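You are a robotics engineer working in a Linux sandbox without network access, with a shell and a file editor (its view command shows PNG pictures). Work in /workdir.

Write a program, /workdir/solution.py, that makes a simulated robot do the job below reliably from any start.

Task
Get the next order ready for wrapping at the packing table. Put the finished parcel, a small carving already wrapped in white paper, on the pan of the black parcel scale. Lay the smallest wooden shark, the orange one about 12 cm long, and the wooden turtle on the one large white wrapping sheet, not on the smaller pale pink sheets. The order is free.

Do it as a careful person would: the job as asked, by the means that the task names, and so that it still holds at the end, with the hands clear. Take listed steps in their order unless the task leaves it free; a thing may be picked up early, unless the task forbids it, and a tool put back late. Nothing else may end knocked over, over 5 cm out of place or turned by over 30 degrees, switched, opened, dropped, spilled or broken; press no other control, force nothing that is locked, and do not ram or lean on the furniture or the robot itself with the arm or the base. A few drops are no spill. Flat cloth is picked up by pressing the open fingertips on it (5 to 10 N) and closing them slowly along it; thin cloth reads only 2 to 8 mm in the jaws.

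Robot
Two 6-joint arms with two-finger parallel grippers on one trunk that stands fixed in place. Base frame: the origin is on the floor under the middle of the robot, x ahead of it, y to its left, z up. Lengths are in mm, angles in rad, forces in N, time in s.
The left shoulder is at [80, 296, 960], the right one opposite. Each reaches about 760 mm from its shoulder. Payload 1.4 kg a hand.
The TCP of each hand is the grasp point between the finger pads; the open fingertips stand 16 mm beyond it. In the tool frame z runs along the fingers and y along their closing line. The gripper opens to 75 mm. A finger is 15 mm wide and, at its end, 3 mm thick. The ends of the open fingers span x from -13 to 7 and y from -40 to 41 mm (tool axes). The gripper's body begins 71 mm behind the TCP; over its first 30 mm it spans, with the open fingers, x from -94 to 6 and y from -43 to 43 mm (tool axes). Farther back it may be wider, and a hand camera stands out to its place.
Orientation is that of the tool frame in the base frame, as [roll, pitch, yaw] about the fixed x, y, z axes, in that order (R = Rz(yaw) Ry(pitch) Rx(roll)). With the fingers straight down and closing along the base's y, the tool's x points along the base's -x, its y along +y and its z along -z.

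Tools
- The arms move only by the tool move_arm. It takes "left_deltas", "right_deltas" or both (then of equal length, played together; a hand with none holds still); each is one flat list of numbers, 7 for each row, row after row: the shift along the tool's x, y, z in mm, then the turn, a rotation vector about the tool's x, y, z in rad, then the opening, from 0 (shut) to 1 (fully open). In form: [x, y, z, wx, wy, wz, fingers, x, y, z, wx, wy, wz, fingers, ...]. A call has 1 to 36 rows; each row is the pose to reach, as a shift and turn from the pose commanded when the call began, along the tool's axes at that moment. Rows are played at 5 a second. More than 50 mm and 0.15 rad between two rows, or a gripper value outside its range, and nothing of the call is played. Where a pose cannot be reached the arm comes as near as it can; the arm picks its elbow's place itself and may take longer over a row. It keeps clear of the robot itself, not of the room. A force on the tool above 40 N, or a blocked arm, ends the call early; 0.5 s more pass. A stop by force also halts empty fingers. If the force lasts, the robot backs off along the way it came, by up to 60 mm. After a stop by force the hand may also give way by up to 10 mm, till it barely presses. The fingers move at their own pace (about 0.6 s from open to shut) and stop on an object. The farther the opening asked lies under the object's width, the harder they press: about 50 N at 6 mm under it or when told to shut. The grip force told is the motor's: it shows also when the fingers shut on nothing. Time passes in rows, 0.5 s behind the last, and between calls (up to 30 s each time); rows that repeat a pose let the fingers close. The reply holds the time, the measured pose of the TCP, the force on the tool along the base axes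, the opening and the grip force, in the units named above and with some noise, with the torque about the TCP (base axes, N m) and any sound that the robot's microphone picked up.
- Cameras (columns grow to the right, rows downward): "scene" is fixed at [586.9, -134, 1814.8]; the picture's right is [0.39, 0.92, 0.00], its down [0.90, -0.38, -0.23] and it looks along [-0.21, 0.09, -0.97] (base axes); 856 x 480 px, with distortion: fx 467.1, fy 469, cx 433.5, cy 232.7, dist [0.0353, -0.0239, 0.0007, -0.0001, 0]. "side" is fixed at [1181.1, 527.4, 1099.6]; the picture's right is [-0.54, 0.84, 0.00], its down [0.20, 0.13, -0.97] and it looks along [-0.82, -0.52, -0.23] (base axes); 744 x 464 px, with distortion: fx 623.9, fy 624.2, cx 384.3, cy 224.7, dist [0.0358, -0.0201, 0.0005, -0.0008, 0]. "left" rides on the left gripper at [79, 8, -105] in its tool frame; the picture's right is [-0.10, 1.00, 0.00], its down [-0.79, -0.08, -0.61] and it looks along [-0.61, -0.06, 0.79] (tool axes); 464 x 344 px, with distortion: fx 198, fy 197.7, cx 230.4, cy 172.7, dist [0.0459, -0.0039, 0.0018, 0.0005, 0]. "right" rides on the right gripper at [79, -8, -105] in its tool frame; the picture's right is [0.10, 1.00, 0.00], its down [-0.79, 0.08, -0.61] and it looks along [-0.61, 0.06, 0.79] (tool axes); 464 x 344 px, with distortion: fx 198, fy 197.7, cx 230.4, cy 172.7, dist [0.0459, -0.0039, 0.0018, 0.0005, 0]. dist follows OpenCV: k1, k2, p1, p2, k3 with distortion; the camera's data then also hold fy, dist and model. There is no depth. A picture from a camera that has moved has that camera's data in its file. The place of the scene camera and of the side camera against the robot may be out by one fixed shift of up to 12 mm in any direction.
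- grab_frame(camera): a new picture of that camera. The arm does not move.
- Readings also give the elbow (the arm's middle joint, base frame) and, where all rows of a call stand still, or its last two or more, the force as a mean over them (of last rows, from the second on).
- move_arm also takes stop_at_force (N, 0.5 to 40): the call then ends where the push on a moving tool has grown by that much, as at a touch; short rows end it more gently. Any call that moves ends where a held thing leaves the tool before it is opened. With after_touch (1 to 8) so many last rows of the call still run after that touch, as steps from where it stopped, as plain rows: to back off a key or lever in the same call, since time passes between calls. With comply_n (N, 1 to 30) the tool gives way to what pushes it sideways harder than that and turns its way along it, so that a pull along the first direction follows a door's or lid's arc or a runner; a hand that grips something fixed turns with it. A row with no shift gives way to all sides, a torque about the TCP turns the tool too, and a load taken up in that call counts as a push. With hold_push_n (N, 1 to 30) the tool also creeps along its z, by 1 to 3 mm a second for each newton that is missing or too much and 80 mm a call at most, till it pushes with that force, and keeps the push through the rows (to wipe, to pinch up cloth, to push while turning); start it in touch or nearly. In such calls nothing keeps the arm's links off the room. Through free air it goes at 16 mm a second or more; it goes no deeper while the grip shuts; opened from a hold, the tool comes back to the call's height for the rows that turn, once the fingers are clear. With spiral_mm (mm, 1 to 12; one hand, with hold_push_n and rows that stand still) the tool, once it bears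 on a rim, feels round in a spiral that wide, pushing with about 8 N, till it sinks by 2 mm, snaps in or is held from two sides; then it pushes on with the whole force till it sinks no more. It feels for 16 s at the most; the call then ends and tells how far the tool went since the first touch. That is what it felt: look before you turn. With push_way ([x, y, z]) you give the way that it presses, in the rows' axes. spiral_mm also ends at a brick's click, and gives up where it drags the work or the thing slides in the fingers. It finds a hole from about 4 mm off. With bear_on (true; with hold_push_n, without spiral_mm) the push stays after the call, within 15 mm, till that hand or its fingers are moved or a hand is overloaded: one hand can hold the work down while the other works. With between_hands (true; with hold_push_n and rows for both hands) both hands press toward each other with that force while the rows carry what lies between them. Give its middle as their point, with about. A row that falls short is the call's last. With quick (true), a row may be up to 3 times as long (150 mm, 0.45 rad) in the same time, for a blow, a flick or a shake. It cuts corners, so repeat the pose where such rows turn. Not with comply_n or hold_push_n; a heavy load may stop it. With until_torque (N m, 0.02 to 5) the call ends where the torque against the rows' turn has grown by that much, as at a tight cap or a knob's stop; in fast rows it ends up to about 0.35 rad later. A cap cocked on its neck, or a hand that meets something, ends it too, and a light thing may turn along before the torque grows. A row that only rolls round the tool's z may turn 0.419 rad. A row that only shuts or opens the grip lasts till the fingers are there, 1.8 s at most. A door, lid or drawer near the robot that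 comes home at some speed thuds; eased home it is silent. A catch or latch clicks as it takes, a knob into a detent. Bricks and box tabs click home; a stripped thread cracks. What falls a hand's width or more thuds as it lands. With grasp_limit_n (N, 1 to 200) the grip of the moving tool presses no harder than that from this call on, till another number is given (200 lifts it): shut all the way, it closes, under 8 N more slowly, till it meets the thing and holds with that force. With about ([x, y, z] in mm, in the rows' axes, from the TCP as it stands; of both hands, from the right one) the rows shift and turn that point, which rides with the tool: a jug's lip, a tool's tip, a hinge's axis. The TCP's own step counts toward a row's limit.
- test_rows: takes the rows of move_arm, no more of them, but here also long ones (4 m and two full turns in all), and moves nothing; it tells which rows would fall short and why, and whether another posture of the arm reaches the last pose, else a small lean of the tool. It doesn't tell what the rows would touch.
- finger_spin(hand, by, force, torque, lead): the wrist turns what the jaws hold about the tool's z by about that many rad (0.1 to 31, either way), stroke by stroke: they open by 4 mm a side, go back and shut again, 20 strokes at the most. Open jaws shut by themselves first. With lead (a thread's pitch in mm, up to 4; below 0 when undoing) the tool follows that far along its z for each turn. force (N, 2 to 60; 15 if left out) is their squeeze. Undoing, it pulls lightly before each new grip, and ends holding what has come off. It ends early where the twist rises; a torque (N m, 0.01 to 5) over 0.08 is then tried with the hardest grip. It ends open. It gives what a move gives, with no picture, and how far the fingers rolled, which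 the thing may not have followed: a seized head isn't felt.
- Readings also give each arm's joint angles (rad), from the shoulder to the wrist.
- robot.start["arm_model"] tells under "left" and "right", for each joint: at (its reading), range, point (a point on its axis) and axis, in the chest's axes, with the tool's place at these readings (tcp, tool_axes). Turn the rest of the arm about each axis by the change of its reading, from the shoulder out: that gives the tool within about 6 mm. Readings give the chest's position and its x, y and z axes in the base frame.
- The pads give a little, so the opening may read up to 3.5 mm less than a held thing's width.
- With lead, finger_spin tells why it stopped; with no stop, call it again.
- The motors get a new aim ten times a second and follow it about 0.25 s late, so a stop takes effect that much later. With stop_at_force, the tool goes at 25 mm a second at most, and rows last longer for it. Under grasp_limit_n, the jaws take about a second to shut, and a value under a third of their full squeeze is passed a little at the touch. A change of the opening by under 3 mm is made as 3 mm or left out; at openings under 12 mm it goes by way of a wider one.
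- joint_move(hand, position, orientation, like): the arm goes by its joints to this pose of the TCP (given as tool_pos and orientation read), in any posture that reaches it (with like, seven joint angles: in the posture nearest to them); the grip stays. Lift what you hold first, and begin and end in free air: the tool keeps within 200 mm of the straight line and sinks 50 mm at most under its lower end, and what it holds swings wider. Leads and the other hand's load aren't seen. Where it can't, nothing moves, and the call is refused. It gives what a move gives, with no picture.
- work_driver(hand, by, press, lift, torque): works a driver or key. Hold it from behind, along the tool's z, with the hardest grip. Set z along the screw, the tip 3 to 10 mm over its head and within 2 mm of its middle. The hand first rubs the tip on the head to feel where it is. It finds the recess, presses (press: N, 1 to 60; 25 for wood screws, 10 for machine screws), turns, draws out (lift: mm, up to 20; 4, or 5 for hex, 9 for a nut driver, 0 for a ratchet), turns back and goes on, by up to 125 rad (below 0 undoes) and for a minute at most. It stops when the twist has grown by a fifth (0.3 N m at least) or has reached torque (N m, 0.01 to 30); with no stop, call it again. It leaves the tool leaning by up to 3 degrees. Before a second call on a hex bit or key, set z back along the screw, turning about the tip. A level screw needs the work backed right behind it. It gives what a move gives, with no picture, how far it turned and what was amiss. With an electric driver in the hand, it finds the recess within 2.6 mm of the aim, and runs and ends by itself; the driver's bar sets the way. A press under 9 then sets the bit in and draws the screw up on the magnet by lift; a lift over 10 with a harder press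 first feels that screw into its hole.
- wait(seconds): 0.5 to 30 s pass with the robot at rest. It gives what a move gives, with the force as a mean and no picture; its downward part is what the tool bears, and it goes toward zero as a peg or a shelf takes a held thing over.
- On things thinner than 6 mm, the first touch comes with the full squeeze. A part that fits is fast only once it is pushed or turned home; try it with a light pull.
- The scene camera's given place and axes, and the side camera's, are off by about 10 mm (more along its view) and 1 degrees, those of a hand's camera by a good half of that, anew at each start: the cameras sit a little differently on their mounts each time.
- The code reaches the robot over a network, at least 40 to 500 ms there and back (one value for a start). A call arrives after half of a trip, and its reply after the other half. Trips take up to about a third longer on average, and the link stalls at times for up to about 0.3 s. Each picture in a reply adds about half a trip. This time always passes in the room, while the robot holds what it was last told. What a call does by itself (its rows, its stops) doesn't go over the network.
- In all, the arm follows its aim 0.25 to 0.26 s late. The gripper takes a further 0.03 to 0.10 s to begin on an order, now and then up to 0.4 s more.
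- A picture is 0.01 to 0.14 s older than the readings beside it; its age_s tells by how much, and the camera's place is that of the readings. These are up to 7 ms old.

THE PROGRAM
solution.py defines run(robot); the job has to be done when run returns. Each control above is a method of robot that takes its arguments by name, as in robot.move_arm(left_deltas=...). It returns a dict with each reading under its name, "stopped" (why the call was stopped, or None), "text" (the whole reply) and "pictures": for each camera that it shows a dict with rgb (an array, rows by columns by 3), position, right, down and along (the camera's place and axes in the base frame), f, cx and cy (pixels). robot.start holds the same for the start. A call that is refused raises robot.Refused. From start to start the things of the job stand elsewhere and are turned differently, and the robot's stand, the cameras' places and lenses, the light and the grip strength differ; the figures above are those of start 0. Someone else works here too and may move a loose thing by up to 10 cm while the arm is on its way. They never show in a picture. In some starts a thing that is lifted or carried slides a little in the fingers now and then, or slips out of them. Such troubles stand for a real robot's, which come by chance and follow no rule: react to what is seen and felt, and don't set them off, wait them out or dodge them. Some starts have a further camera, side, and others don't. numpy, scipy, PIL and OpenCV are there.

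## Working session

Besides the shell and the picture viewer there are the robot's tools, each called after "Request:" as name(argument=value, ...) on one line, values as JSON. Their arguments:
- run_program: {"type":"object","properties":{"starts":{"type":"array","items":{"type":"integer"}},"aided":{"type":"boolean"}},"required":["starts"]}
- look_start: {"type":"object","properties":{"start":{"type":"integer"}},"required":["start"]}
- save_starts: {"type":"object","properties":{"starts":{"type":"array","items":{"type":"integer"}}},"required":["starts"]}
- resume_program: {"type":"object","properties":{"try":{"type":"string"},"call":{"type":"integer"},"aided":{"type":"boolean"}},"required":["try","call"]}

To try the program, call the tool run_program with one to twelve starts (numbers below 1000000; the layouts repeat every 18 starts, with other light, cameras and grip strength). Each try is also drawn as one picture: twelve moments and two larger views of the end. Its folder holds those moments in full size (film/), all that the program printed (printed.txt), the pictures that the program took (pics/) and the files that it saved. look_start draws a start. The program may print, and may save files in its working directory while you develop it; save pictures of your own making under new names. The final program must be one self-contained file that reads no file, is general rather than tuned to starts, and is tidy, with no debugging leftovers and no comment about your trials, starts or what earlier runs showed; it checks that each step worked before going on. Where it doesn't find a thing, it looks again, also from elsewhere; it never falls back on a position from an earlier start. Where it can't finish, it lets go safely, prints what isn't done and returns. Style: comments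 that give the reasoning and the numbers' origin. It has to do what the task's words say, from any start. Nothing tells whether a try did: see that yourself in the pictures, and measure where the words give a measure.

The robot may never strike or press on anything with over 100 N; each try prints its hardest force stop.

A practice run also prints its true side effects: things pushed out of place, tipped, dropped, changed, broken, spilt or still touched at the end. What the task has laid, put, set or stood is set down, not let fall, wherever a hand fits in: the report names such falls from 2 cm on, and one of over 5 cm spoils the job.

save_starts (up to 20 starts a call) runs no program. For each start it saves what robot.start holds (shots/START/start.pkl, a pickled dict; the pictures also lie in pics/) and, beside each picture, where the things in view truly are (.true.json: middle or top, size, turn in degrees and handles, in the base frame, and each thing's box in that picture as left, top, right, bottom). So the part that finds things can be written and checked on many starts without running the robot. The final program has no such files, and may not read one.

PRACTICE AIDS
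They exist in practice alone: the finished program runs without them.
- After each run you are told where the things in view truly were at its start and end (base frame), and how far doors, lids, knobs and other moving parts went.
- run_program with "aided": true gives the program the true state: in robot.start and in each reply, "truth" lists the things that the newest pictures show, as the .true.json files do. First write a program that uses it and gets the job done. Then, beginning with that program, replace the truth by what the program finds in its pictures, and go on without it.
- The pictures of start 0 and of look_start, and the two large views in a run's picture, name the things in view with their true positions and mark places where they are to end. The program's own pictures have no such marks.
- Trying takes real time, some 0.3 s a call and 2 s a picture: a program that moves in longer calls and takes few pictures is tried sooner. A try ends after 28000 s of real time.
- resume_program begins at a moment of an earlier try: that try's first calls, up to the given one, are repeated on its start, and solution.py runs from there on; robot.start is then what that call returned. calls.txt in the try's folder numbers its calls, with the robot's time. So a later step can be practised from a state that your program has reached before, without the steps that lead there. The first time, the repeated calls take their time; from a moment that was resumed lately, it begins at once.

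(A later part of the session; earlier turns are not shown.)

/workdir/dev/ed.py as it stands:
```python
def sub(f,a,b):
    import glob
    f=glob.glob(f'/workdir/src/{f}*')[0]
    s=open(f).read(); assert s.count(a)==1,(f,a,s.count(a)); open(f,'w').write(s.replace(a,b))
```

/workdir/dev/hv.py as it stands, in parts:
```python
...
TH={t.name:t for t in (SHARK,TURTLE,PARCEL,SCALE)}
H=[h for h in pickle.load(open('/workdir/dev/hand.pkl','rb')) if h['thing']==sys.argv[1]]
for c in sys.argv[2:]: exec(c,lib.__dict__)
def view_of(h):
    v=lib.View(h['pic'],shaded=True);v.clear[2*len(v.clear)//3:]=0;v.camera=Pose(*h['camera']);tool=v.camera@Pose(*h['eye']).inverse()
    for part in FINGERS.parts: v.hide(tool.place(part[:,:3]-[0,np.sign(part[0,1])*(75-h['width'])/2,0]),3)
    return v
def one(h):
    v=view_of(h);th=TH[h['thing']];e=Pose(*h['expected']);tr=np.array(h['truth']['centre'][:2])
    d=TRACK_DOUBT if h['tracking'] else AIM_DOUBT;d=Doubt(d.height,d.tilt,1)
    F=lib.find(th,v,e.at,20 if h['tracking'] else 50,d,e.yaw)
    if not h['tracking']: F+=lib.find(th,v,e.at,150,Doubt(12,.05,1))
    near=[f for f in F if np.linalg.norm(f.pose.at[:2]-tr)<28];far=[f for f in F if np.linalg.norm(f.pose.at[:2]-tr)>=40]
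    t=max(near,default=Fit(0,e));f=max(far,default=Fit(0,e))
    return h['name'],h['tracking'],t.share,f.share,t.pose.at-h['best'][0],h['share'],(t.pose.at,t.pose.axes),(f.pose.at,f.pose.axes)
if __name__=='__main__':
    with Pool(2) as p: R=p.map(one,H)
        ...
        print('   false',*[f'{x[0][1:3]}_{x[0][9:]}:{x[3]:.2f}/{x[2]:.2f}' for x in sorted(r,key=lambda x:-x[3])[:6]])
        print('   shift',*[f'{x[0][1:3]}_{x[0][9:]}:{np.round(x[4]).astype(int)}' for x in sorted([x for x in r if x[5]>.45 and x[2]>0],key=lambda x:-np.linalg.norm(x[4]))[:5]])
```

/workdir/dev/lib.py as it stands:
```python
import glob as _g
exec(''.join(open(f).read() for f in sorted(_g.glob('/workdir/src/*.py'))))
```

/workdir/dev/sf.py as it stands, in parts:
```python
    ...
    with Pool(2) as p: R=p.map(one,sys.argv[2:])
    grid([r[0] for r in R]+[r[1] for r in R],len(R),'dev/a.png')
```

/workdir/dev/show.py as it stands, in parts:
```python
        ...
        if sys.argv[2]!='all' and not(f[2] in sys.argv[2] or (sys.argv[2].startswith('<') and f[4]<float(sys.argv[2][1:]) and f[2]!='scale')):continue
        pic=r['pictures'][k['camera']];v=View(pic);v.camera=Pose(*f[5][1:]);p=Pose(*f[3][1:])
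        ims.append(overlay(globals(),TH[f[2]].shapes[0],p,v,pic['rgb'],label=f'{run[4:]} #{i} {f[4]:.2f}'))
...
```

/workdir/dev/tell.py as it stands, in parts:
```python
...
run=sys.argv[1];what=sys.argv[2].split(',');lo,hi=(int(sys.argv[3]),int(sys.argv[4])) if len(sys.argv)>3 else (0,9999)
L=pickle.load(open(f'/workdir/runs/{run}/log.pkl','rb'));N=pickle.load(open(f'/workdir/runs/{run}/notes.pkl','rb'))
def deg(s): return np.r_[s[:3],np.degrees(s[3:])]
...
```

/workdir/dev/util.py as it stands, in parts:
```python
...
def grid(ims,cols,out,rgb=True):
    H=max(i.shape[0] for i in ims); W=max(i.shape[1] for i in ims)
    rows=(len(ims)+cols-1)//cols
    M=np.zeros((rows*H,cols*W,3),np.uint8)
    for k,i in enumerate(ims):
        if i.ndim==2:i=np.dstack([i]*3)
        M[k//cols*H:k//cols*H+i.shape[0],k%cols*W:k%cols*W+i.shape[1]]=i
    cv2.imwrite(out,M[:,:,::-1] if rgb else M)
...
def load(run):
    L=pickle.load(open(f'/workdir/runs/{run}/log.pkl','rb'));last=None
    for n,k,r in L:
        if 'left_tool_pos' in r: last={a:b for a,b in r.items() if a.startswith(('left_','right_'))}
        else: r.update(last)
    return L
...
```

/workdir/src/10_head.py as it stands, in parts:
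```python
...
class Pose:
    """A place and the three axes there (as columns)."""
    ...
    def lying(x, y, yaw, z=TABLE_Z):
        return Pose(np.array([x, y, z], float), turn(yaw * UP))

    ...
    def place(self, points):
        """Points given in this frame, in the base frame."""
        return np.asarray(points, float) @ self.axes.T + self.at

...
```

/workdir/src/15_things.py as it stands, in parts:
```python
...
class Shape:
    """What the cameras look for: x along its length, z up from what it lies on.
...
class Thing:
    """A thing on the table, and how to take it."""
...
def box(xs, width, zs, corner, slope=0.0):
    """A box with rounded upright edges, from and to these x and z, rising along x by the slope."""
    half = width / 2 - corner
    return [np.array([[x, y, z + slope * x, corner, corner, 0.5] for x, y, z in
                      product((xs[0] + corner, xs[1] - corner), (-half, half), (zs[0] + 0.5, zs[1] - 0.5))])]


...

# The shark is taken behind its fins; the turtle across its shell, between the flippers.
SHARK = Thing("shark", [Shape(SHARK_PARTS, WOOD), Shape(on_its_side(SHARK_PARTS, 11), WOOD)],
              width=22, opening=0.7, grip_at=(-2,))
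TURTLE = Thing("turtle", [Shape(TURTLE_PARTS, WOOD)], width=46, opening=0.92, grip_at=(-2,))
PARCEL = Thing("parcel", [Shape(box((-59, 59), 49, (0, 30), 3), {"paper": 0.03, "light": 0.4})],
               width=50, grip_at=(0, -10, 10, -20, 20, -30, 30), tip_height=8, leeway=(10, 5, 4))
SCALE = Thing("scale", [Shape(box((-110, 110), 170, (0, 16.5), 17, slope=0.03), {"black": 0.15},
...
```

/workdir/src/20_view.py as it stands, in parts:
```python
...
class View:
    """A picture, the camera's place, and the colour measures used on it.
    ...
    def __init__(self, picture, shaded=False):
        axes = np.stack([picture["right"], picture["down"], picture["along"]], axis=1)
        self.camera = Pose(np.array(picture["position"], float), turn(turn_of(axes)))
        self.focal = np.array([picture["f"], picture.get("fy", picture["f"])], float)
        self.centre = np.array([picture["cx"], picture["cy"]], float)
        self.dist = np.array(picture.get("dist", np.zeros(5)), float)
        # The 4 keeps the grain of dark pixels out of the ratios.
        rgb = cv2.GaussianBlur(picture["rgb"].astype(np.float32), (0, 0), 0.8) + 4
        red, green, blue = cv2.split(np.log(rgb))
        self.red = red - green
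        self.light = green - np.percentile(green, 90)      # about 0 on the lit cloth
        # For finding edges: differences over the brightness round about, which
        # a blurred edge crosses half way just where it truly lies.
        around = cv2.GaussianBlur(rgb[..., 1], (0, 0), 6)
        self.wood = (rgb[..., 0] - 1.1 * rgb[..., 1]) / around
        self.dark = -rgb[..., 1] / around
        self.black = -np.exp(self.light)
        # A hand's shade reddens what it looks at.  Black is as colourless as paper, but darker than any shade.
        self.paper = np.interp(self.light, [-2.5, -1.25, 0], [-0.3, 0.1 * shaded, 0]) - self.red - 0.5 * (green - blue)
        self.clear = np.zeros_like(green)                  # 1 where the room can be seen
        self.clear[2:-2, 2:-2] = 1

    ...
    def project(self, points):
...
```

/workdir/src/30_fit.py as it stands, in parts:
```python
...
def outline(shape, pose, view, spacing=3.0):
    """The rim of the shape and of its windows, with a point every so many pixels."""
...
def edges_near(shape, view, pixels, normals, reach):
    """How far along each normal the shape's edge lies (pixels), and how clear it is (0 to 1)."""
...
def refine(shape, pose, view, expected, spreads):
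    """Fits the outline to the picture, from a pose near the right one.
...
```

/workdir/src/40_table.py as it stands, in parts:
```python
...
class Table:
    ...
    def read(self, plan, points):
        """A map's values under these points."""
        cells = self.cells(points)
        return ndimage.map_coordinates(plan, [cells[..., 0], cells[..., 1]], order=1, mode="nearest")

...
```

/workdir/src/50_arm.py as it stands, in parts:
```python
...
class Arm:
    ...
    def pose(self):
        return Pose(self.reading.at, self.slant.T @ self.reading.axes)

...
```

Request:
run_program(starts=[5,8,12,15,11,2], aided=true)

```text
start 5: the program ran to its end; ended at 240 s after 122 calls; force stops 0; side effects: none; picture: runs/010_start5/film.png
truly, at the start (base frame, mm): carving wrapped in paper middle [662.0, -203.0, 766.0], turned -32.0 degrees; parcel scale pan top [447.0, -250.0, 767.0], turned -90.0 degrees; wooden orange shark carving middle [412.0, 379.0, 768.0], turned -110.0 degrees; white wrapping sheet middle [565.0, 99.0, 750.0], its own corners [[414.0, 298.0, 750.0], [448.0, -124.0, 750.0], [685.0, -107.0, 750.0], [717.0, 320.0, 751.0]], 100% lying open; wooden turtle carving middle [410.0, 525.0, 762.0], turned -90.0 degrees; parcel scale tare button middle [343.0, -305.0, 764.0], slid to -0.0 (shut 0.0, open 2.0); parcel scale middle [430.0, -250.0, 757.0], turned -90.0 degrees; large sealed carton middle [655.0, -551.0, 885.0], turned -85.0 degrees; wooden humpback whale carving middle [666.0, 379.0, 769.0], turned 19.0 degrees; wooden pale shark carving middle [652.0, 402.0, 781.0], turned 18.0 degrees; wooden dark shark carving middle [675.0, 437.0, 764.0], turned 7.0 degrees
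truly, at the end (base frame, mm): carving wrapped in paper middle [451.0, -250.0, 783.0], turned 1.0 degrees; parcel scale pan top [447.0, -250.0, 767.0], turned -90.0 degrees; wooden orange shark carving middle [519.0, -9.0, 768.0], turned 148.0 degrees; white wrapping sheet middle [560.0, 91.0, 750.0], its own corners [[414.0, 293.0, 750.0], [438.0, -129.0, 750.0], [675.0, -118.0, 750.0], [717.0, 309.0, 751.0]], 100% lying open; wooden turtle carving middle [515.0, 138.0, 762.0], turned 57.0 degrees; parcel scale tare button middle [343.0, -305.0, 764.0], slid to -0.0 (shut 0.0, open 2.0); parcel scale middle [430.0, -250.0, 757.0], turned -90.0 degrees; large sealed carton middle [655.0, -551.0, 885.0], turned -85.0 degrees
truly, parts that move: parcel scale tare button slides from 0 (shut) to 2 (open) mm: -0 at the start, -0 to -0 on the way, -0 at the end; tall table carton front long flap turns from 0 (shut) to 110 (open) degrees: -0 at the start, -0 to -0 on the way, -0 at the end; tall table carton second short flap turns from 0 (shut) to 110 (open) degrees: -0 at the start, -0 to -0 on the way, -0 at the end; tall table carton first short flap turns from 0 (shut) to 110 (open) degrees: -0 at the start, -0 to -0 on the way, -0 at the end; flat table carton front long flap turns from 0 (shut) to 110 (open) degrees: -0 at the start, -0 to -0 on the way, -0 at the end; tall table carton back long flap turns from 0 (shut) to 110 (open) degrees: -0 at the start, -0 to -0 on the way, -0 at the end; flat table carton second short flap turns from 0 (shut) to 110 (open) degrees: -0 at the start, -0 to -0 on the way, -0 at the end
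Done: the parcel is on the scale, the shark and the turtle are on the white sheet.

start 8: the program ran to its end; ended at 284 s after 149 calls; force stops 0; side effects: none; picture: runs/010_start8/film.png
truly, at the start (base frame, mm): carving wrapped in paper middle [705.0, -290.0, 766.0], turned -29.0 degrees; parcel scale pan top [447.0, -300.0, 767.0], turned -90.0 degrees; wooden orange shark carving middle [438.0, 333.0, 768.0], turned 62.0 degrees; white wrapping sheet middle [565.0, 49.0, 750.0], its own corners [[414.0, 248.0, 750.0], [448.0, -174.0, 750.0], [685.0, -157.0, 750.0], [717.0, 270.0, 751.0]], 100% lying open; wooden turtle carving middle [446.0, 502.0, 762.0], turned 80.0 degrees; parcel scale tare button middle [343.0, -355.0, 764.0], slid to -0.0 (shut 0.0, open 2.0); parcel scale middle [430.0, -300.0, 757.0], turned -90.0 degrees; wooden pale shark carving middle [652.0, 352.0, 781.0], turned 18.0 degrees; wooden humpback whale carving middle [666.0, 329.0, 769.0], turned 19.0 degrees; wooden dark shark carving middle [675.0, 387.0, 764.0], turned 7.0 degrees; large sealed carton middle [656.0, -597.0, 885.0], turned -86.0 degrees
truly, at the end (base frame, mm): carving wrapped in paper middle [705.0, -290.0, 766.0], turned -29.0 degrees; parcel scale pan top [447.0, -300.0, 767.0], turned -90.0 degrees; wooden orange shark carving middle [515.0, 12.0, 768.0], turned -57.0 degrees; white wrapping sheet middle [565.0, 50.0, 750.0], its own corners [[413.0, 248.0, 750.0], [448.0, -174.0, 750.0], [685.0, -156.0, 750.0], [716.0, 271.0, 751.0]], 100% lying open; wooden turtle carving middle [516.0, 138.0, 762.0], turned 91.0 degrees; parcel scale tare button middle [343.0, -355.0, 764.0], slid to -0.0 (shut 0.0, open 2.0);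 parcel scale middle [430.0, -300.0, 757.0], turned -90.0 degrees
truly, parts that move: parcel scale tare button slides from 0 (shut) to 2 (open) mm: -0 at the start, -0 to -0 on the way, -0 at the end; tall table carton front long flap turns from 0 (shut) to 110 (open) degrees: -0 at the start, -0 to -0 on the way, -0 at the end; tall table carton second short flap turns from 0 (shut) to 110 (open) degrees: -0 at the start, -0 to -0 on the way, -0 at the end; tall table carton first short flap turns from 0 (shut) to 110 (open) degrees: -0 at the start, -0 to -0 on the way, -0 at the end; tall table carton back long flap turns from 0 (shut) to 110 (open) degrees: -0 at the start, -0 to -0 on the way, -0 at the end; flat table carton front long flap turns from 0 (shut) to 110 (open) degrees: -0 at the start, -0 to -0 on the way, -0 at the end; flat table carton second short flap turns from 0 (shut) to 110 (open) degrees: -0 at the start, -0 to -0 on the way, -0 at the end
parcel: the hand's camera doesn't show it
turtle: it is no longer where it was
parcel: the hand's camera doesn't show it
parcel: the hand's camera doesn't show it
parcel: the hand's camera doesn't show it
parcel: the hand's camera doesn't show it
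parcel: the hand's camera doesn't show it
Not done: the parcel is not in its place

start 12: the program ran to its end; ended at 176 s after 116 calls; force stops 0; side effects: none; picture: runs/010_start12/film.png
truly, at the start (base frame, mm): carving wrapped in paper middle [577.0, -217.0, 766.0], turned 162.0 degrees; parcel scale pan top [397.0, -300.0, 767.0], turned -90.0 degrees; wooden orange shark carving middle [379.0, 341.0, 768.0], turned 21.0 degrees; white wrapping sheet middle [515.0, 49.0, 750.0], its own corners [[364.0, 248.0, 750.0], [398.0, -174.0, 750.0], [635.0, -157.0, 750.0], [667.0, 270.0, 751.0]], 100% lying open; wooden turtle carving middle [348.0, 461.0, 762.0], turned -4.0 degrees; parcel scale tare button middle [293.0, -355.0, 764.0], slid to -0.0 (shut 0.0, open 2.0); parcel scale middle [380.0, -300.0, 757.0], turned -90.0 degrees; large sealed carton middle [606.0, -597.0, 885.0], turned -86.0 degrees; wooden pale shark carving middle [602.0, 352.0, 781.0], turned 18.0 degrees; wooden humpback whale carving middle [616.0, 329.0, 769.0], turned 19.0 degrees; wooden dark shark carving middle [625.0, 387.0, 764.0], turned 7.0 degrees
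truly, at the end (base frame, mm): carving wrapped in paper middle [395.0, -301.0, 782.0], turned -179.0 degrees; parcel scale pan top [397.0, -300.0, 767.0], turned -90.0 degrees; wooden orange shark carving middle [470.0, -31.0, 768.0], turned -60.0 degrees; white wrapping sheet middle [515.0, 49.0, 750.0], its own corners [[364.0, 248.0, 750.0], [397.0, -174.0, 750.0], [634.0, -157.0, 750.0], [667.0, 270.0, 751.0]], 100% lying open; wooden turtle carving middle [449.0, 121.0, 762.0], turned 73.0 degrees; parcel scale tare button middle [293.0, -355.0, 764.0], slid to -0.0 (shut 0.0, open 2.0); parcel scale middle [380.0, -300.0, 757.0], turned -90.0 degrees; large sealed carton middle [606.0, -597.0, 885.0], turned -86.0 degrees
truly, parts that move: parcel scale tare button slides from 0 (shut) to 2 (open) mm: -0 at the start, -0 to -0 on the way, -0 at the end; tall table carton front long flap turns from 0 (shut) to 110 (open) degrees: -0 at the start, -0 to -0 on the way, -0 at the end; tall table carton second short flap turns from 0 (shut) to 110 (open) degrees: -0 at the start, -0 to -0 on the way, -0 at the end; tall table carton first short flap turns from 0 (shut) to 110 (open) degrees: -0 at the start, -0 to -0 on the way, -0 at the end; flat table carton front long flap turns from 0 (shut) to 110 (open) degrees: -0 at the start, -0 to -0 on the way, -0 at the end; tall table carton back long flap turns from 0 (shut) to 110 (open) degrees: -0 at the start, -0 to -0 on the way, -0 at the end; flat table carton second short flap turns from 0 (shut) to 110 (open) degrees: -0 at the start, -0 to -0 on the way, -0 at the end; deep floor carton second short flap turns from 0 (shut) to 112 (open) degrees: 112 at the start, 112 to 112 on the way, 112 at the end
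Done: the parcel is on the scale, the shark and the turtle are on the white sheet.

start 15: the program ran to its end; ended at 210 s after 126 calls; force stops 0; side effects: none; picture: runs/010_start15/film.png
truly, at the start (base frame, mm): carving wrapped in paper middle [568.0, -299.0, 766.0], turned -92.0 degrees; parcel scale pan top [397.0, -300.0, 767.0], turned -90.0 degrees; wooden orange shark carving middle [362.0, 366.0, 768.0], turned 175.0 degrees; white wrapping sheet middle [515.0, 49.0, 750.0], its own corners [[364.0, 248.0, 750.0], [398.0, -174.0, 750.0], [635.0, -157.0, 750.0], [667.0, 270.0, 751.0]], 100% lying open; wooden turtle carving middle [384.0, 499.0, 762.0], turned 62.0 degrees; parcel scale tare button middle [293.0, -355.0, 764.0], slid to -0.0 (shut 0.0, open 2.0); parcel scale middle [380.0, -300.0, 757.0], turned -90.0 degrees; large sealed carton middle [606.0, -597.0, 885.0], turned -86.0 degrees; wooden pale shark carving middle [602.0, 352.0, 781.0], turned 18.0 degrees; wooden humpback whale carving middle [616.0, 329.0, 769.0], turned 19.0 degrees
truly, at the end (base frame, mm): carving wrapped in paper middle [398.0, -299.0, 782.0], turned -1.0 degrees; parcel scale pan top [397.0, -300.0, 767.0], turned -90.0 degrees; wooden orange shark carving middle [472.0, -8.0, 768.0], turned -106.0 degrees; white wrapping sheet middle [515.0, 49.0, 750.0], its own corners [[364.0, 248.0, 750.0], [397.0, -174.0, 750.0], [634.0, -157.0, 750.0], [667.0, 270.0, 751.0]], 100% lying open; wooden turtle carving middle [456.0, 144.0, 762.0], turned 71.0 degrees; parcel scale tare button middle [293.0, -355.0, 764.0], slid to -0.0 (shut 0.0, open 2.0); parcel scale middle [380.0, -300.0, 757.0], turned -90.0 degrees; large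 sealed carton middle [606.0, -597.0, 885.0], turned -86.0 degrees
truly, parts that move: parcel scale tare button slides from 0 (shut) to 2 (open) mm: -0 at the start, -0 to -0 on the way, -0 at the end; tall table carton front long flap turns from 0 (shut) to 110 (open) degrees: -0 at the start, -0 to -0 on the way, -0 at the end; tall table carton back long flap turns from 0 (shut) to 110 (open) degrees: -0 at the start, -0 to -0 on the way, -0 at the end
parcel: the hand's camera doesn't show it
Done: the parcel is on the scale, the shark and the turtle are on the white sheet.

start 11: the program ran to its end; ended at 181 s after 121 calls; force stops 0; side effects: none; picture: runs/010_start11/film.png
truly, at the start (base frame, mm): carving wrapped in paper middle [642.0, -313.0, 766.0], turned 148.0 degrees; parcel scale pan top [447.0, -300.0, 767.0], turned -90.0 degrees; wooden orange shark carving middle [409.0, 375.0, 768.0], turned 119.0 degrees; white wrapping sheet middle [565.0, 49.0, 750.0], its own corners [[414.0, 248.0, 750.0], [448.0, -174.0, 750.0], [685.0, -157.0, 750.0], [717.0, 270.0, 751.0]], 100% lying open; wooden turtle carving middle [493.0, 524.0, 762.0], turned -104.0 degrees; parcel scale tare button middle [343.0, -355.0, 764.0], slid to -0.0 (shut 0.0, open 2.0); parcel scale middle [430.0, -300.0, 757.0], turned -90.0 degrees; large sealed carton middle [656.0, -597.0, 885.0], turned -86.0 degrees; wooden pale shark carving middle [652.0, 352.0, 781.0], turned 18.0 degrees; wooden humpback whale carving middle [666.0, 329.0, 769.0], turned 19.0 degrees
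truly, at the end (base frame, mm): carving wrapped in paper middle [445.0, -300.0, 782.0], turned 179.0 degrees; parcel scale pan top [447.0, -300.0, 767.0], turned -90.0 degrees; wooden orange shark carving middle [498.0, 53.0, 768.0], turned 78.0 degrees; white wrapping sheet middle [564.0, 48.0, 750.0], its own corners [[410.0, 245.0, 750.0], [449.0, -177.0, 750.0], [686.0, -157.0, 750.0], [713.0, 271.0, 751.0]], 100% lying open; wooden turtle carving middle [562.0, 162.0, 762.0], turned 120.0 degrees; parcel scale tare button middle [343.0, -355.0, 764.0], slid to -0.0 (shut 0.0, open 2.0); parcel scale middle [430.0, -300.0, 757.0], turned -90.0 degrees
truly, parts that move: parcel scale tare button slides from 0 (shut) to 2 (open) mm: -0 at the start, -0 to -0 on the way, -0 at the end; tall table carton front long flap turns from 0 (shut) to 110 (open) degrees: -0 at the start, -0 to -0 on the way, -0 at the end; tall table carton second short flap turns from 0 (shut) to 110 (open) degrees: -0 at the start, -0 to -0 on the way, -0 at the end; tall table carton first short flap turns from 0 (shut) to 110 (open) degrees: -0 at the start, -0 to -0 on the way, -0 at the end; tall table carton back long flap turns from 0 (shut) to 110 (open) degrees: -0 at the start, -0 to -0 on the way, -0 at the end; flat table carton second short flap turns from 0 (shut) to 110 (open) degrees: -0 at the start, -0 to -0 on the way, -0 at the end; flat table carton front long flap turns from 0 (shut) to 110 (open) degrees: -0 at the start, -0 to -0 on the way, -0 at the end
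Done: the parcel is on the scale, the shark and the turtle are on the white sheet.

start 2: the program ran to its end; ended at 209 s after 119 calls; force stops 0; side effects: none; picture: runs/010_start2/film.png
truly, at the start (base frame, mm): carving wrapped in paper middle [610.0, -335.0, 766.0], turned 151.0 degrees; parcel scale pan top [397.0, -300.0, 767.0], turned -90.0 degrees; wooden orange shark carving middle [402.0, 343.0, 768.0], turned 119.0 degrees; white wrapping sheet middle [515.0, 49.0, 750.0], its own corners [[364.0, 248.0, 750.0], [398.0, -174.0, 750.0], [635.0, -157.0, 750.0], [667.0, 270.0, 751.0]], 100% lying open; wooden turtle carving middle [370.0, 485.0, 762.0], turned -169.0 degrees; parcel scale tare button middle [293.0, -355.0, 764.0], slid to -0.0 (shut 0.0, open 2.0); parcel scale middle [380.0, -300.0, 757.0], turned -90.0 degrees; large sealed carton middle [606.0, -597.0, 885.0], turned -86.0 degrees; wooden pale shark carving middle [602.0, 352.0, 781.0], turned 18.0 degrees; wooden humpback whale carving middle [616.0, 329.0, 769.0], turned 19.0 degrees
truly, at the end (base frame, mm): carving wrapped in paper middle [397.0, -297.0, 782.0], turned -180.0 degrees; parcel scale pan top [397.0, -300.0, 767.0], turned -90.0 degrees; wooden orange shark carving middle [469.0, -2.0, 768.0], turned 77.0 degrees; white wrapping sheet middle [515.0, 49.0, 750.0], its own corners [[363.0, 248.0, 750.0], [398.0, -174.0, 750.0], [635.0, -157.0, 750.0], [666.0, 270.0, 751.0]], 100% lying open; wooden turtle carving middle [457.0, 150.0, 762.0], turned 73.0 degrees; parcel scale tare button middle [293.0, -355.0, 764.0], slid to -0.0 (shut 0.0, open 2.0); parcel scale middle [380.0, -300.0, 757.0], turned -90.0 degrees; large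 sealed carton middle [606.0, -597.0, 885.0], turned -86.0 degrees
truly, parts that move: parcel scale tare button slides from 0 (shut) to 2 (open) mm: -0 at the start, -0 to -0 on the way, -0 at the end; tall table carton front long flap turns from 0 (shut) to 110 (open) degrees: -0 at the start, -0 to -0 on the way, -0 at the end; tall table carton second short flap turns from 0 (shut) to 110 (open) degrees: -0 at the start, -0 to -0 on the way, -0 at the end; tall table carton first short flap turns from 0 (shut) to 110 (open) degrees: -0 at the start, -0 to -0 on the way, -0 at the end; tall table carton back long flap turns from 0 (shut) to 110 (open) degrees: -0 at the start, -0 to -0 on the way, -0 at the end; flat table carton front long flap turns from 0 (shut) to 110 (open) degrees: -0 at the start, -0 to -0 on the way, -0 at the end
Done: the parcel is on the scale, the shark and the turtle are on the white sheet.
```

```bash
cd /workdir && export OMP_NUM_THREADS=1 OPENBLAS_NUM_THREADS=1; python dev/track.py 010; python dev/tell.py 010_start8 sight,grip,survey 0 20; python - <<'EOF'
import sys;sys.path.insert(0,'dev')
from util import *
from lib import *
ims=[]
for run,cnt in (('010_start8',3),('010_start15',3)):
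    L=load(run);N=pickle.load(open(f'runs/{run}/notes.pkl','rb'))
    for x in [x for x in N if x[1]=='sight' and x[3]=='parcel'][:cnt]:
        i=x[0];F=[y for y in N if y[0]==i and y[1]=='refine' and y[2]=='parcel'];f=max(F,key=lambda y:y[4])
        pic=L[i][2]['pictures']['right'];v=View(pic);v.camera=Pose(*f[5][1:]);im=pic['rgb'].copy()
        for p,c in((Pose(*f[3][1:]),(0,255,255)),(Pose(*x[4][1:]),(255,0,0))):
            for q in v.project(p.place(outline(PARCEL.shapes[0],p,v)[0])): cv2.circle(im,tuple(np.rint(q).astype(int).tolist()),0,c,-1)
        cv2.putText(im,f'{run} #{i} {f[4]:.2f}',(3,330),0,.5,(0,255,0),1);ims.append(im)
grid(ims,3,'dev/a.png')
EOF
```

```text
010_start2 high {'parcel': 43, 'shark': 35, 'turtle': 37} pan miss [0 3] sheet [0 0] scale [0 0]
010_start5 high {'parcel': 32, 'shark': 37, 'turtle': 36} pan miss [4 0] sheet [-5 -8] scale [0 0]
010_start8 high {'parcel': 0, 'shark': 38, 'turtle': 37} pan miss [258  10] sheet [0 1] scale [0 0] 
    #61 turtle moved [446, 502, 762, 80, 1]->[482, 445, 762, 78, 1]
010_start11 high {'parcel': 41, 'shark': 38, 'turtle': 43} pan miss [-2  0] sheet [-1 -1] scale [0 0]
010_start12 high {'parcel': 40, 'shark': 37, 'turtle': 36} pan miss [-2 -1] sheet [0 0] scale [0 0]
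010_start15 high {'parcel': 40, 'shark': 38, 'turtle': 35} pan miss [1 1] sheet [0 0] scale [0 0]
5 survey [('scale', [433.0, -316.0, 750.0], np.float64(0.4)), ('parcel', [705.0, -301.0, 750.0], np.float64(-28.2)), ('shark', [435.0, 316.0, 750.0], np.float64(63.6)), ('turtle', [433.0, 483.0, 750.0], np.float64(80.7))] [0. 0. 0.]
11 sight scale exp [ 433.1 -316.3  750. ] 0.4 seen [ 428.5 -299.2  745.8] 1.2 0.90 slant [-0.8 -2.4] 0.55 true [430.0, -300.0] -90.0
11 grip l parcel 3333.3 None
11 grip r parcel 8.2 [-23.2  -1.8  27.7   0.   40.    5. ]
14 sight parcel exp [ 700.3 -283.7  750. ] -28.2 seen None 0.57 slant [-0.8 -2.4] 0.63 true [705.0, -290.0] -29.0
17 survey [('scale', [429.0, -299.0, 750.0], np.float64(0.4)), ('parcel', [700.0, -284.0, 750.0], np.float64(151.2)), ('shark', [430.0, 333.0, 750.0], np.float64(63.7)), ('turtle', [428.0, 500.0, 750.0], np.float64(80.7))] [-4.5 17.1  0. ]
17 grip l shark 3.2 [-7.8  0.  22.1  0.  30.   0. ]
17 grip r shark 3333.3 None
20 sight shark exp [430.4 333.5 750. ] 63.7 seen [440.5 332.3 743.8] 61.7 0.92 slant [-0.4  2.2] 0.71 true [438.0, 333.0] 62.0
20 grip l shark 3.6 [-6.8  0.  22.2  0.  25.   0. ]
```

View /workdir/dev/a.png

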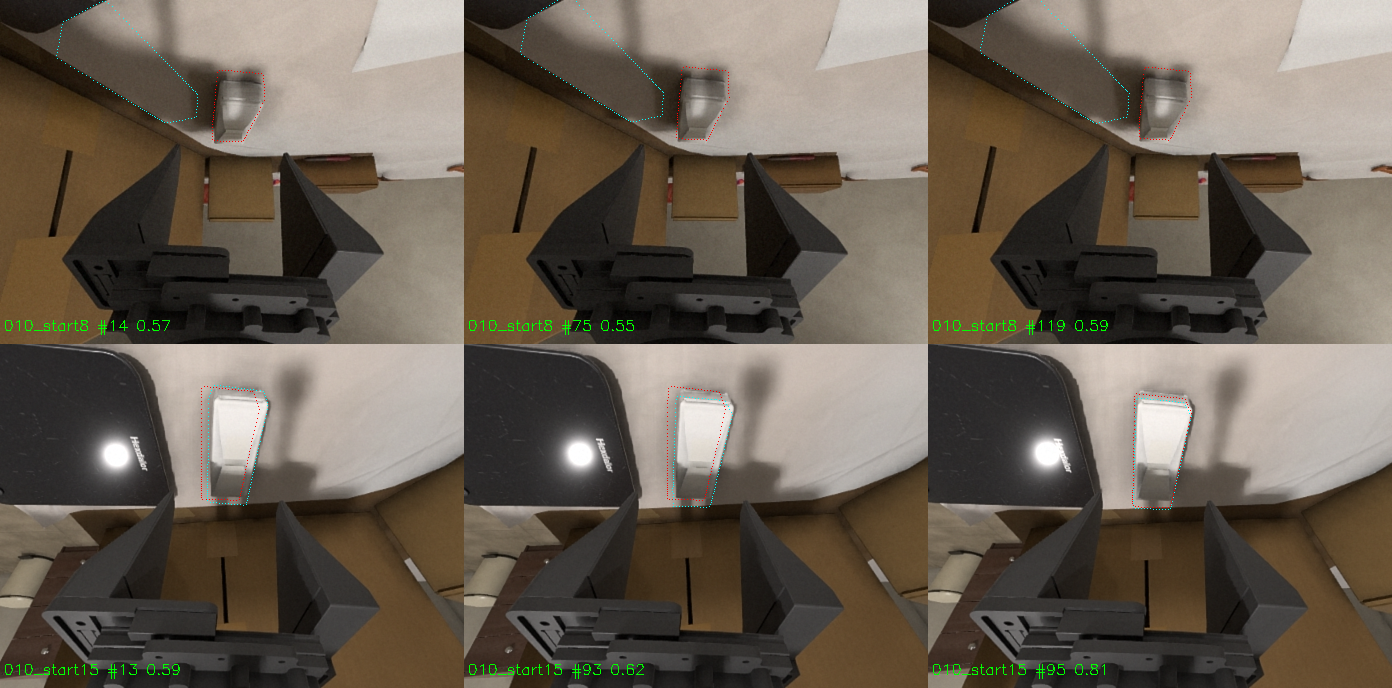

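```bash
cd /workdir && export OMP_NUM_THREADS=1 OPENBLAS_NUM_THREADS=1; python dev/mkset.py; cat > dev/hm.py <<'EOF'
"""hm.py name... : picture with the best true fit, paper and light measures"""
import sys;sys.path.insert(0,'/workdir/dev')
names=sys.argv[1:];sys.argv[1:]=['parcel']
from hv import *
H={h['name'].replace('_start','_'):h for h in H}
ims=[[],[],[]]
for n in names:
    h=H[n];v=view_of(h);r=one(h);p=Pose(*r[6]);sh=PARCEL.shapes[0]
    loc,nr=outline(sh,p,v);px=v.project(p.place(loc));miss,cl=edges_near(sh,v,px,nr,2.5)
    c=(px.max(0)+px.min(0))/2;k=300/(np.ptp(px,axis=0).max()+30)
    W=lambda im:cv2.warpAffine(im,np.array([[k,0,150-k*c[0]],[0,k,150-k*c[1]]]),(300,300),flags=cv2.INTER_CUBIC)
    rgb=h['pic']['rgb'];a=W(rgb);a=(a*(230/np.percentile(a,99))).clip(0,255).astype(np.uint8)
    for q,w in zip((px-c)*k+150,cl*(abs(miss)<1.5)): cv2.circle(a,(int(q[0]),int(q[1])),1,(int(255*(1-w)),int(255*w),0),-1)
    cv2.putText(a,f'{n} {r[2]:.2f}',(3,14),0,.45,(0,255,255),1);ims[0].append(a)
    P=W(v.paper.astype(np.float32));ims[1].append(((P-np.median(P))*1200+128).clip(0,255).astype(np.uint8))
    P=W(v.light);ims[2].append(((P-np.median(P))*150+128).clip(0,255).astype(np.uint8))
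grid(sum(ims,[]),len(ims[0]),'dev/a.png')
EOF
python dev/hm.py '010_8#14' '010_15#13' '009_11#14' '008_1#11' '009_10#17' '008_0#18'
```

```text
399 170
```

View /workdir/dev/a.png

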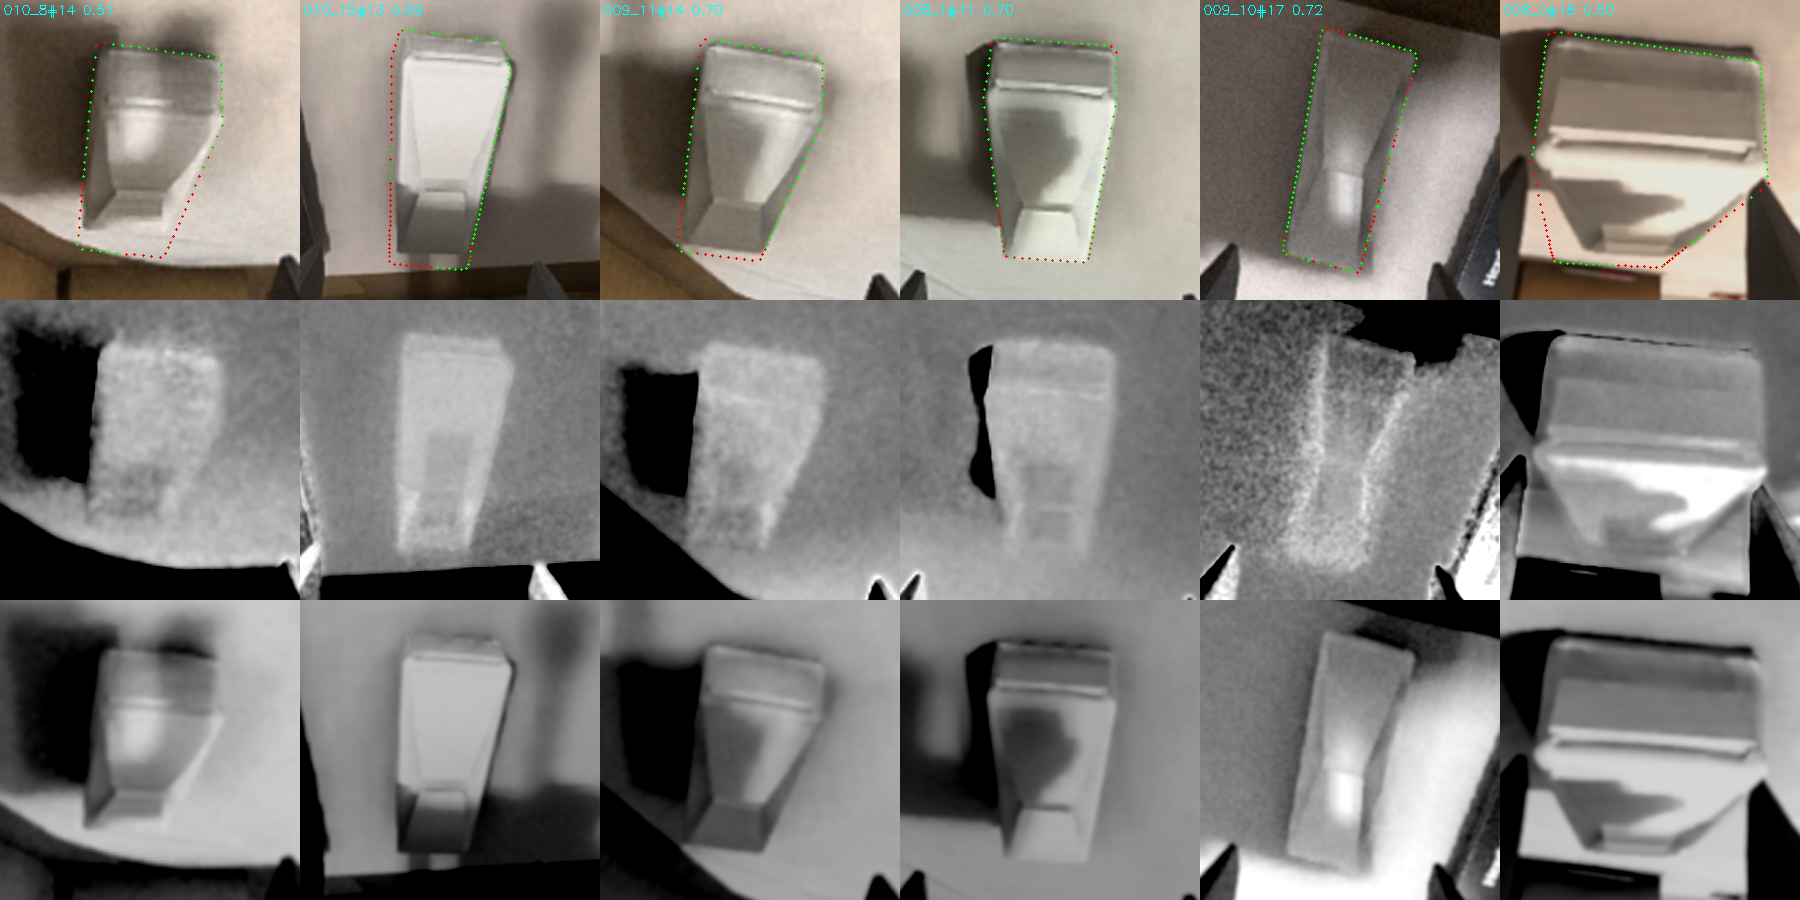

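```bash
cd /workdir && export OMP_NUM_THREADS=1 OPENBLAS_NUM_THREADS=1; cat > dev/t22.py <<'EOF'
import sys;sys.path.insert(0,'/workdir/dev')
sys.argv[1:]=['parcel']
from hv import *
def mk(p,cues):
    Lb,Wb,Ls,Ws,hs,Lh,Wh,hh=p
    rect=lambda L,W,z,r:[[x*(L/2-r),y*(W/2-r),z,r,r,.5] for x in(1,-1) for y in(1,-1)]
    return Shape([np.array(rect(Lb,Wb,.5,3)+rect(Ls,Ws,hs-.5,3)+rect(Lh,Wh,hh-.5,1))],cues)
C=[]
for h in H:
    if np.linalg.norm(h['best'][0][:2]-h['truth']['centre'][:2])<22 and h['share']>.6:
        v=view_of(h);v.shade=-v.light;C.append((v,Pose(*h['best']),h))
cues={'paper':.04,'light':.25,'shade':.25}
def ev(p):
    sh=mk(p,cues);S=[]
    for v,po,h in C:
        e=Pose.lying(*po.at[:2],po.yaw,po.at[2]);f=refine(sh,po,v,e,[30,30,12,.05,.05,.3]);S.append(f.share)
    return np.mean(S)
if __name__=='__main__':
    p=np.array([118,49,118,49,30,20,20,32.]);b=ev(p);print(len(C),b)
    with Pool(2) as P:
        for st in (3,3,2,1,1):
            for i in (4,2,3,0,1,5,6):
                c=[p+np.eye(8)[i]*s*st*(3 if i in(5,6) else 1) for s in(1,-1)];r=P.map(ev,c)
                if max(r)>b: b=max(r);p=c[int(np.argmax(r))]
            print(p,round(b,3),flush=True)
EOF
python dev/t22.py
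```

```text
95 0.8738210283589976
[118.  49. 121.  49.  30.  20.  20.  32.] 0.874
[118.  49. 121.  49.  30.  20.  20.  32.] 0.874
[118.  47. 119.  49.  28.  20.  20.  32.] 0.88
[117.  47. 120.  48.  28.  20.  20.  32.] 0.884
[117.  47. 120.  48.  28.  20.  20.  32.] 0.884
```

```bash
cd /workdir && export OMP_NUM_THREADS=1 OPENBLAS_NUM_THREADS=1; python - <<'EOF'
import sys;sys.path.insert(0,'dev')
from ed import sub
sub('15','''PARCEL = Thing("parcel", [Shape(box((-59, 59), 49, (0, 30), 3), {"paper": 0.03, "light": 0.4})],
''','''PARCEL = Thing("parcel", [Shape(PARCEL_PARTS, {"paper": 0.03, "light": 0.4})],
''')
sub('15','''
# The shark is taken''','''PARCEL_PARTS = [np.r_[box((-59, 59), 48, (0, 28), 3)[0], [[0, 0, 31.5, 10, 10, 0.5]]]]      # the fold makes a hump

# The shark is taken''')
sub('20','''        # For finding edges''','''        self.shade = -self.light
        # For finding edges''')
s=open('dev/hv.py').read()
s=s.replace("    if not h['tracking']: F+=","    nf=max([f.share for f in F if np.linalg.norm(f.pose.at[:2]-tr)>=28],default=0)\n    if not h['tracking']: F+=")
s=s.replace("(f.pose.at,f.pose.axes)\n","(f.pose.at,f.pose.axes),nf\n")
s=s.replace("if h['thing']==sys.argv[1]]","if h['thing']==sys.argv[1] and not h['name'].startswith('007_start2#1')]")
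s=s.replace("        print('   shift'","        print('   narrow false',*[f'{x[0][1:3]}_{x[0][9:]}:{x[8]:.2f}/{x[2]:.2f}' for x in sorted(r,key=lambda x:-x[8])[:5]],'| margin',np.sort([x[2]-x[3] for x in r if x[2]>0])[:6])\n        print('   shift'")
open('dev/hv.py','w').write(s)
EOF
for c in "{'paper':.03,'light':.4}" "{'paper':.04,'light':.25,'shade':.25}" "{'paper':.04,'light':.35,'shade':.35}" "{'paper':.05,'light':.2,'shade':.3}"; do echo "== $c"; python dev/hv.py parcel "PARCEL.shapes[0].cues=$c" | cut -c1-230; done
```

```text
== {'paper':.03,'light':.4}
aim 64 mean 0.816 (was 0.795) low 10_8#119:0.49(0.59) 10_8#137:0.50(0.59) 10_8#14:0.50(0.57) 10_8#146:0.53(0.56) 10_8#128:0.57(0.56) 10_8#75:0.66(0.55) 08_1#11:0.70(0.69) 09_11#14:0.71(0.70) 09_10#96:0.71(0.60)
   false 09_10#15:0.66/0.81 07_2#95:0.66/0.78 09_10#140:0.66/0.76 10_2#14:0.64/0.81 09_10#142:0.63/0.74 09_10#96:0.62/0.71
   narrow false 08_0#80:0.68/0.95 08_0#13:0.68/0.92 10_15#13:0.63/0.75 10_15#93:0.62/0.75 09_10#15:0.61/0.81 | margin [-0.11 -0.09 -0.07 -0.07 -0.03  0.07]
   shift 10_8#119:[119  43   9] 10_8#75:[103  54  -2] 10_8#146:[100  56  10] 10_8#14:[96 60 13] 10_8#128:[100  49   5]
tracking 51 mean 0.735 (was 0.721) low 07_0#97:0.00(0.29) 07_7#122:0.00(0.42) 07_0#155:0.45(0.24) 09_16#20:0.47(0.46) 07_0#136:0.51(0.55) 10_5#21:0.51(0.56) 08_0#18:0.57(0.47) 07_0#117:0.61(0.65) 07_0#112:0.64(0.72)
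   false 08_7#18:0.62/0.69 07_7#122:0.44/0.00 07_0#112:0.43/0.64 07_0#97:0.30/0.00 07_0#150:0.23/0.76 07_0#15:0.00/0.81
   narrow false 08_7#18:0.62/0.69 07_7#15:0.55/0.85 08_0#82:0.55/0.87 08_7#15:0.53/0.81 07_0#131:0.53/0.77 | margin [0.06 0.21 0.45 0.47 0.51 0.51]
   shift 08_0#18:[-4  2 -6] 10_5#21:[-5 -2  2] 07_0#131:[-1  0  4] 09_11#18:[-3  1  3] 09_17#93:[-2  4 -1]
== {'paper':.04,'light':.25,'shade':.25}
aim 64 mean 0.879 (was 0.795) low 09_17#16:0.77(0.79) 09_17#86:0.79(0.79) 10_2#16:0.79(0.83) 09_17#88:0.80(0.82) 08_1#84:0.81(0.77) 09_17#14:0.81(0.83) 08_1#82:0.81(0.72) 08_1#11:0.81(0.69) 09_16#16:0.81(0.79)
   false 09_10#140:0.77/0.86 07_7#118:0.75/0.98 09_10#17:0.73/0.88 09_10#15:0.72/0.95 09_10#142:0.71/0.89 09_10#96:0.70/0.91
   narrow false 08_7#13:0.75/0.95 08_0#80:0.73/0.91 09_10#17:0.72/0.88 08_0#13:0.72/0.91 09_10#142:0.71/0.89 | margin [0.09 0.15 0.15 0.16 0.17 0.18]
   shift 10_8#14:[113  52  -9] 10_8#128:[114  43 -15] 10_8#75:[110  51 -11] 10_8#146:[109  49 -13] 10_8#119:[110  46 -11]
tracking 51 mean 0.792 (was 0.721) low 07_0#97:0.00(0.29) 07_7#122:0.00(0.42) 07_0#155:0.47(0.24) 09_16#20:0.48(0.46) 07_0#136:0.54(0.55) 08_7#18:0.70(0.58) 10_11#18:0.73(0.73) 10_5#21:0.74(0.56) 09_17#21:0.75(0.42)
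   false 08_7#18:0.73/0.70 09_17#18:0.66/0.85 09_17#90:0.65/0.83 07_7#122:0.51/0.00 08_7#15:0.44/0.87 07_0#97:0.36/0.00
   narrow false 08_7#18:0.73/0.70 08_7#15:0.71/0.87 09_17#18:0.68/0.85 08_3#16:0.68/0.94 09_17#90:0.65/0.83 | margin [-0.02  0.18  0.19  0.42  0.47  0.48]
   shift 07_0#136:[-4 -7  2] 08_0#18:[-2  4 -3] 08_0#85:[-3  4 -2] 09_17#18:[-3 -1  4] 08_6#16:[-2  0  5]
== {'paper':.04,'light':.35,'shade':.35}
aim 64 mean 0.834 (was 0.795) low 08_1#84:0.73(0.77) 09_17#86:0.73(0.79) 08_1#11:0.74(0.69) 10_2#16:0.74(0.83) 08_1#82:0.74(0.72) 09_17#16:0.75(0.79) 09_17#14:0.76(0.83) 09_17#88:0.76(0.82) 09_16#16:0.76(0.79)
   false 07_7#118:0.76/0.99 07_7#120:0.72/1.00 09_10#17:0.71/0.82 09_10#142:0.68/0.83 09_10#15:0.67/0.87 09_10#140:0.67/0.79
   narrow false 08_0#80:0.72/0.91 08_7#13:0.71/0.90 08_0#13:0.71/0.90 09_10#17:0.67/0.82 09_10#15:0.65/0.87 | margin [0.11 0.12 0.12 0.13 0.13 0.13]
   shift 10_8#14:[112  52  -9] 10_8#146:[112  48 -13] 10_8#75:[112  50 -10] 10_8#128:[111  44 -16] 10_8#119:[109  46 -10]
tracking 51 mean 0.767 (was 0.721) low 07_0#97:0.00(0.29) 07_7#122:0.00(0.42) 09_16#20:0.44(0.46) 07_0#155:0.45(0.24) 08_0#85:0.55(0.59) 07_0#136:0.63(0.55) 10_5#21:0.67(0.56) 10_11#21:0.69(0.66) 08_7#18:0.70(0.58)
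   false 08_7#18:0.68/0.70 09_17#18:0.63/0.86 07_0#112:0.50/0.83 07_7#122:0.46/0.00 08_7#15:0.35/0.84 07_0#97:0.29/0.00
   narrow false 08_7#18:0.68/0.70 08_3#16:0.66/0.94 08_7#15:0.64/0.84 09_17#18:0.64/0.86 08_0#15:0.59/0.83 | margin [0.02 0.23 0.34 0.44 0.45 0.49]
   shift 07_0#136:[-26  -8  -9] 08_0#18:[-3  4 -3] 08_3#18:[-1 -1  5] 09_17#18:[-3 -1  4] 08_6#16:[-2  0  4]
== {'paper':.05,'light':.2,'shade':.3}
aim 64 mean 0.864 (was 0.795) low 07_2#95:0.78(0.82) 09_17#16:0.79(0.79) 08_1#82:0.80(0.72) 07_0#127:0.80(0.82) 09_14#14:0.81(0.81) 08_1#11:0.81(0.69) 10_2#16:0.81(0.83) 09_17#14:0.81(0.83) 10_8#75:0.81(0.55)
   false 09_10#140:0.74/0.86 07_7#118:0.74/0.99 09_10#17:0.73/0.89 09_10#142:0.73/0.88 09_10#15:0.71/0.92 09_10#96:0.68/0.90
   narrow false 08_0#80:0.75/0.89 08_7#13:0.73/0.96 09_10#17:0.72/0.89 09_10#15:0.71/0.92 09_10#142:0.70/0.88 | margin [0.12 0.15 0.16 0.16 0.17 0.17]
   shift 10_8#14:[113  52  -9] 10_8#75:[114  48 -11] 10_8#146:[113  47 -13] 10_8#128:[114  42 -16] 10_8#119:[110  46 -10]
tracking 51 mean 0.773 (was 0.721) low 07_0#97:0.00(0.29) 07_7#122:0.00(0.42) 07_0#155:0.47(0.24) 09_16#20:0.48(0.46) 07_7#18:0.56(0.72) 10_5#21:0.61(0.56) 07_0#136:0.61(0.55) 10_11#21:0.69(0.66) 08_7#18:0.70(0.58)
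   false 08_7#18:0.74/0.70 09_17#18:0.71/0.88 09_17#90:0.63/0.82 07_7#122:0.47/0.00 08_7#15:0.38/0.81 07_0#131:0.36/0.85
   narrow false 08_7#18:0.74/0.70 08_7#15:0.74/0.81 09_17#18:0.71/0.88 08_3#16:0.69/0.93 08_0#82:0.64/0.91 | margin [-0.04  0.17  0.18  0.43  0.47  0.48]
   shift 07_0#136:[-25  -8  -9] 08_0#85:[ 0  5 -3] 08_0#18:[-2  4 -3] 10_5#21:[-5 -3  0] 07_0#117:[-1 -1  5]
```

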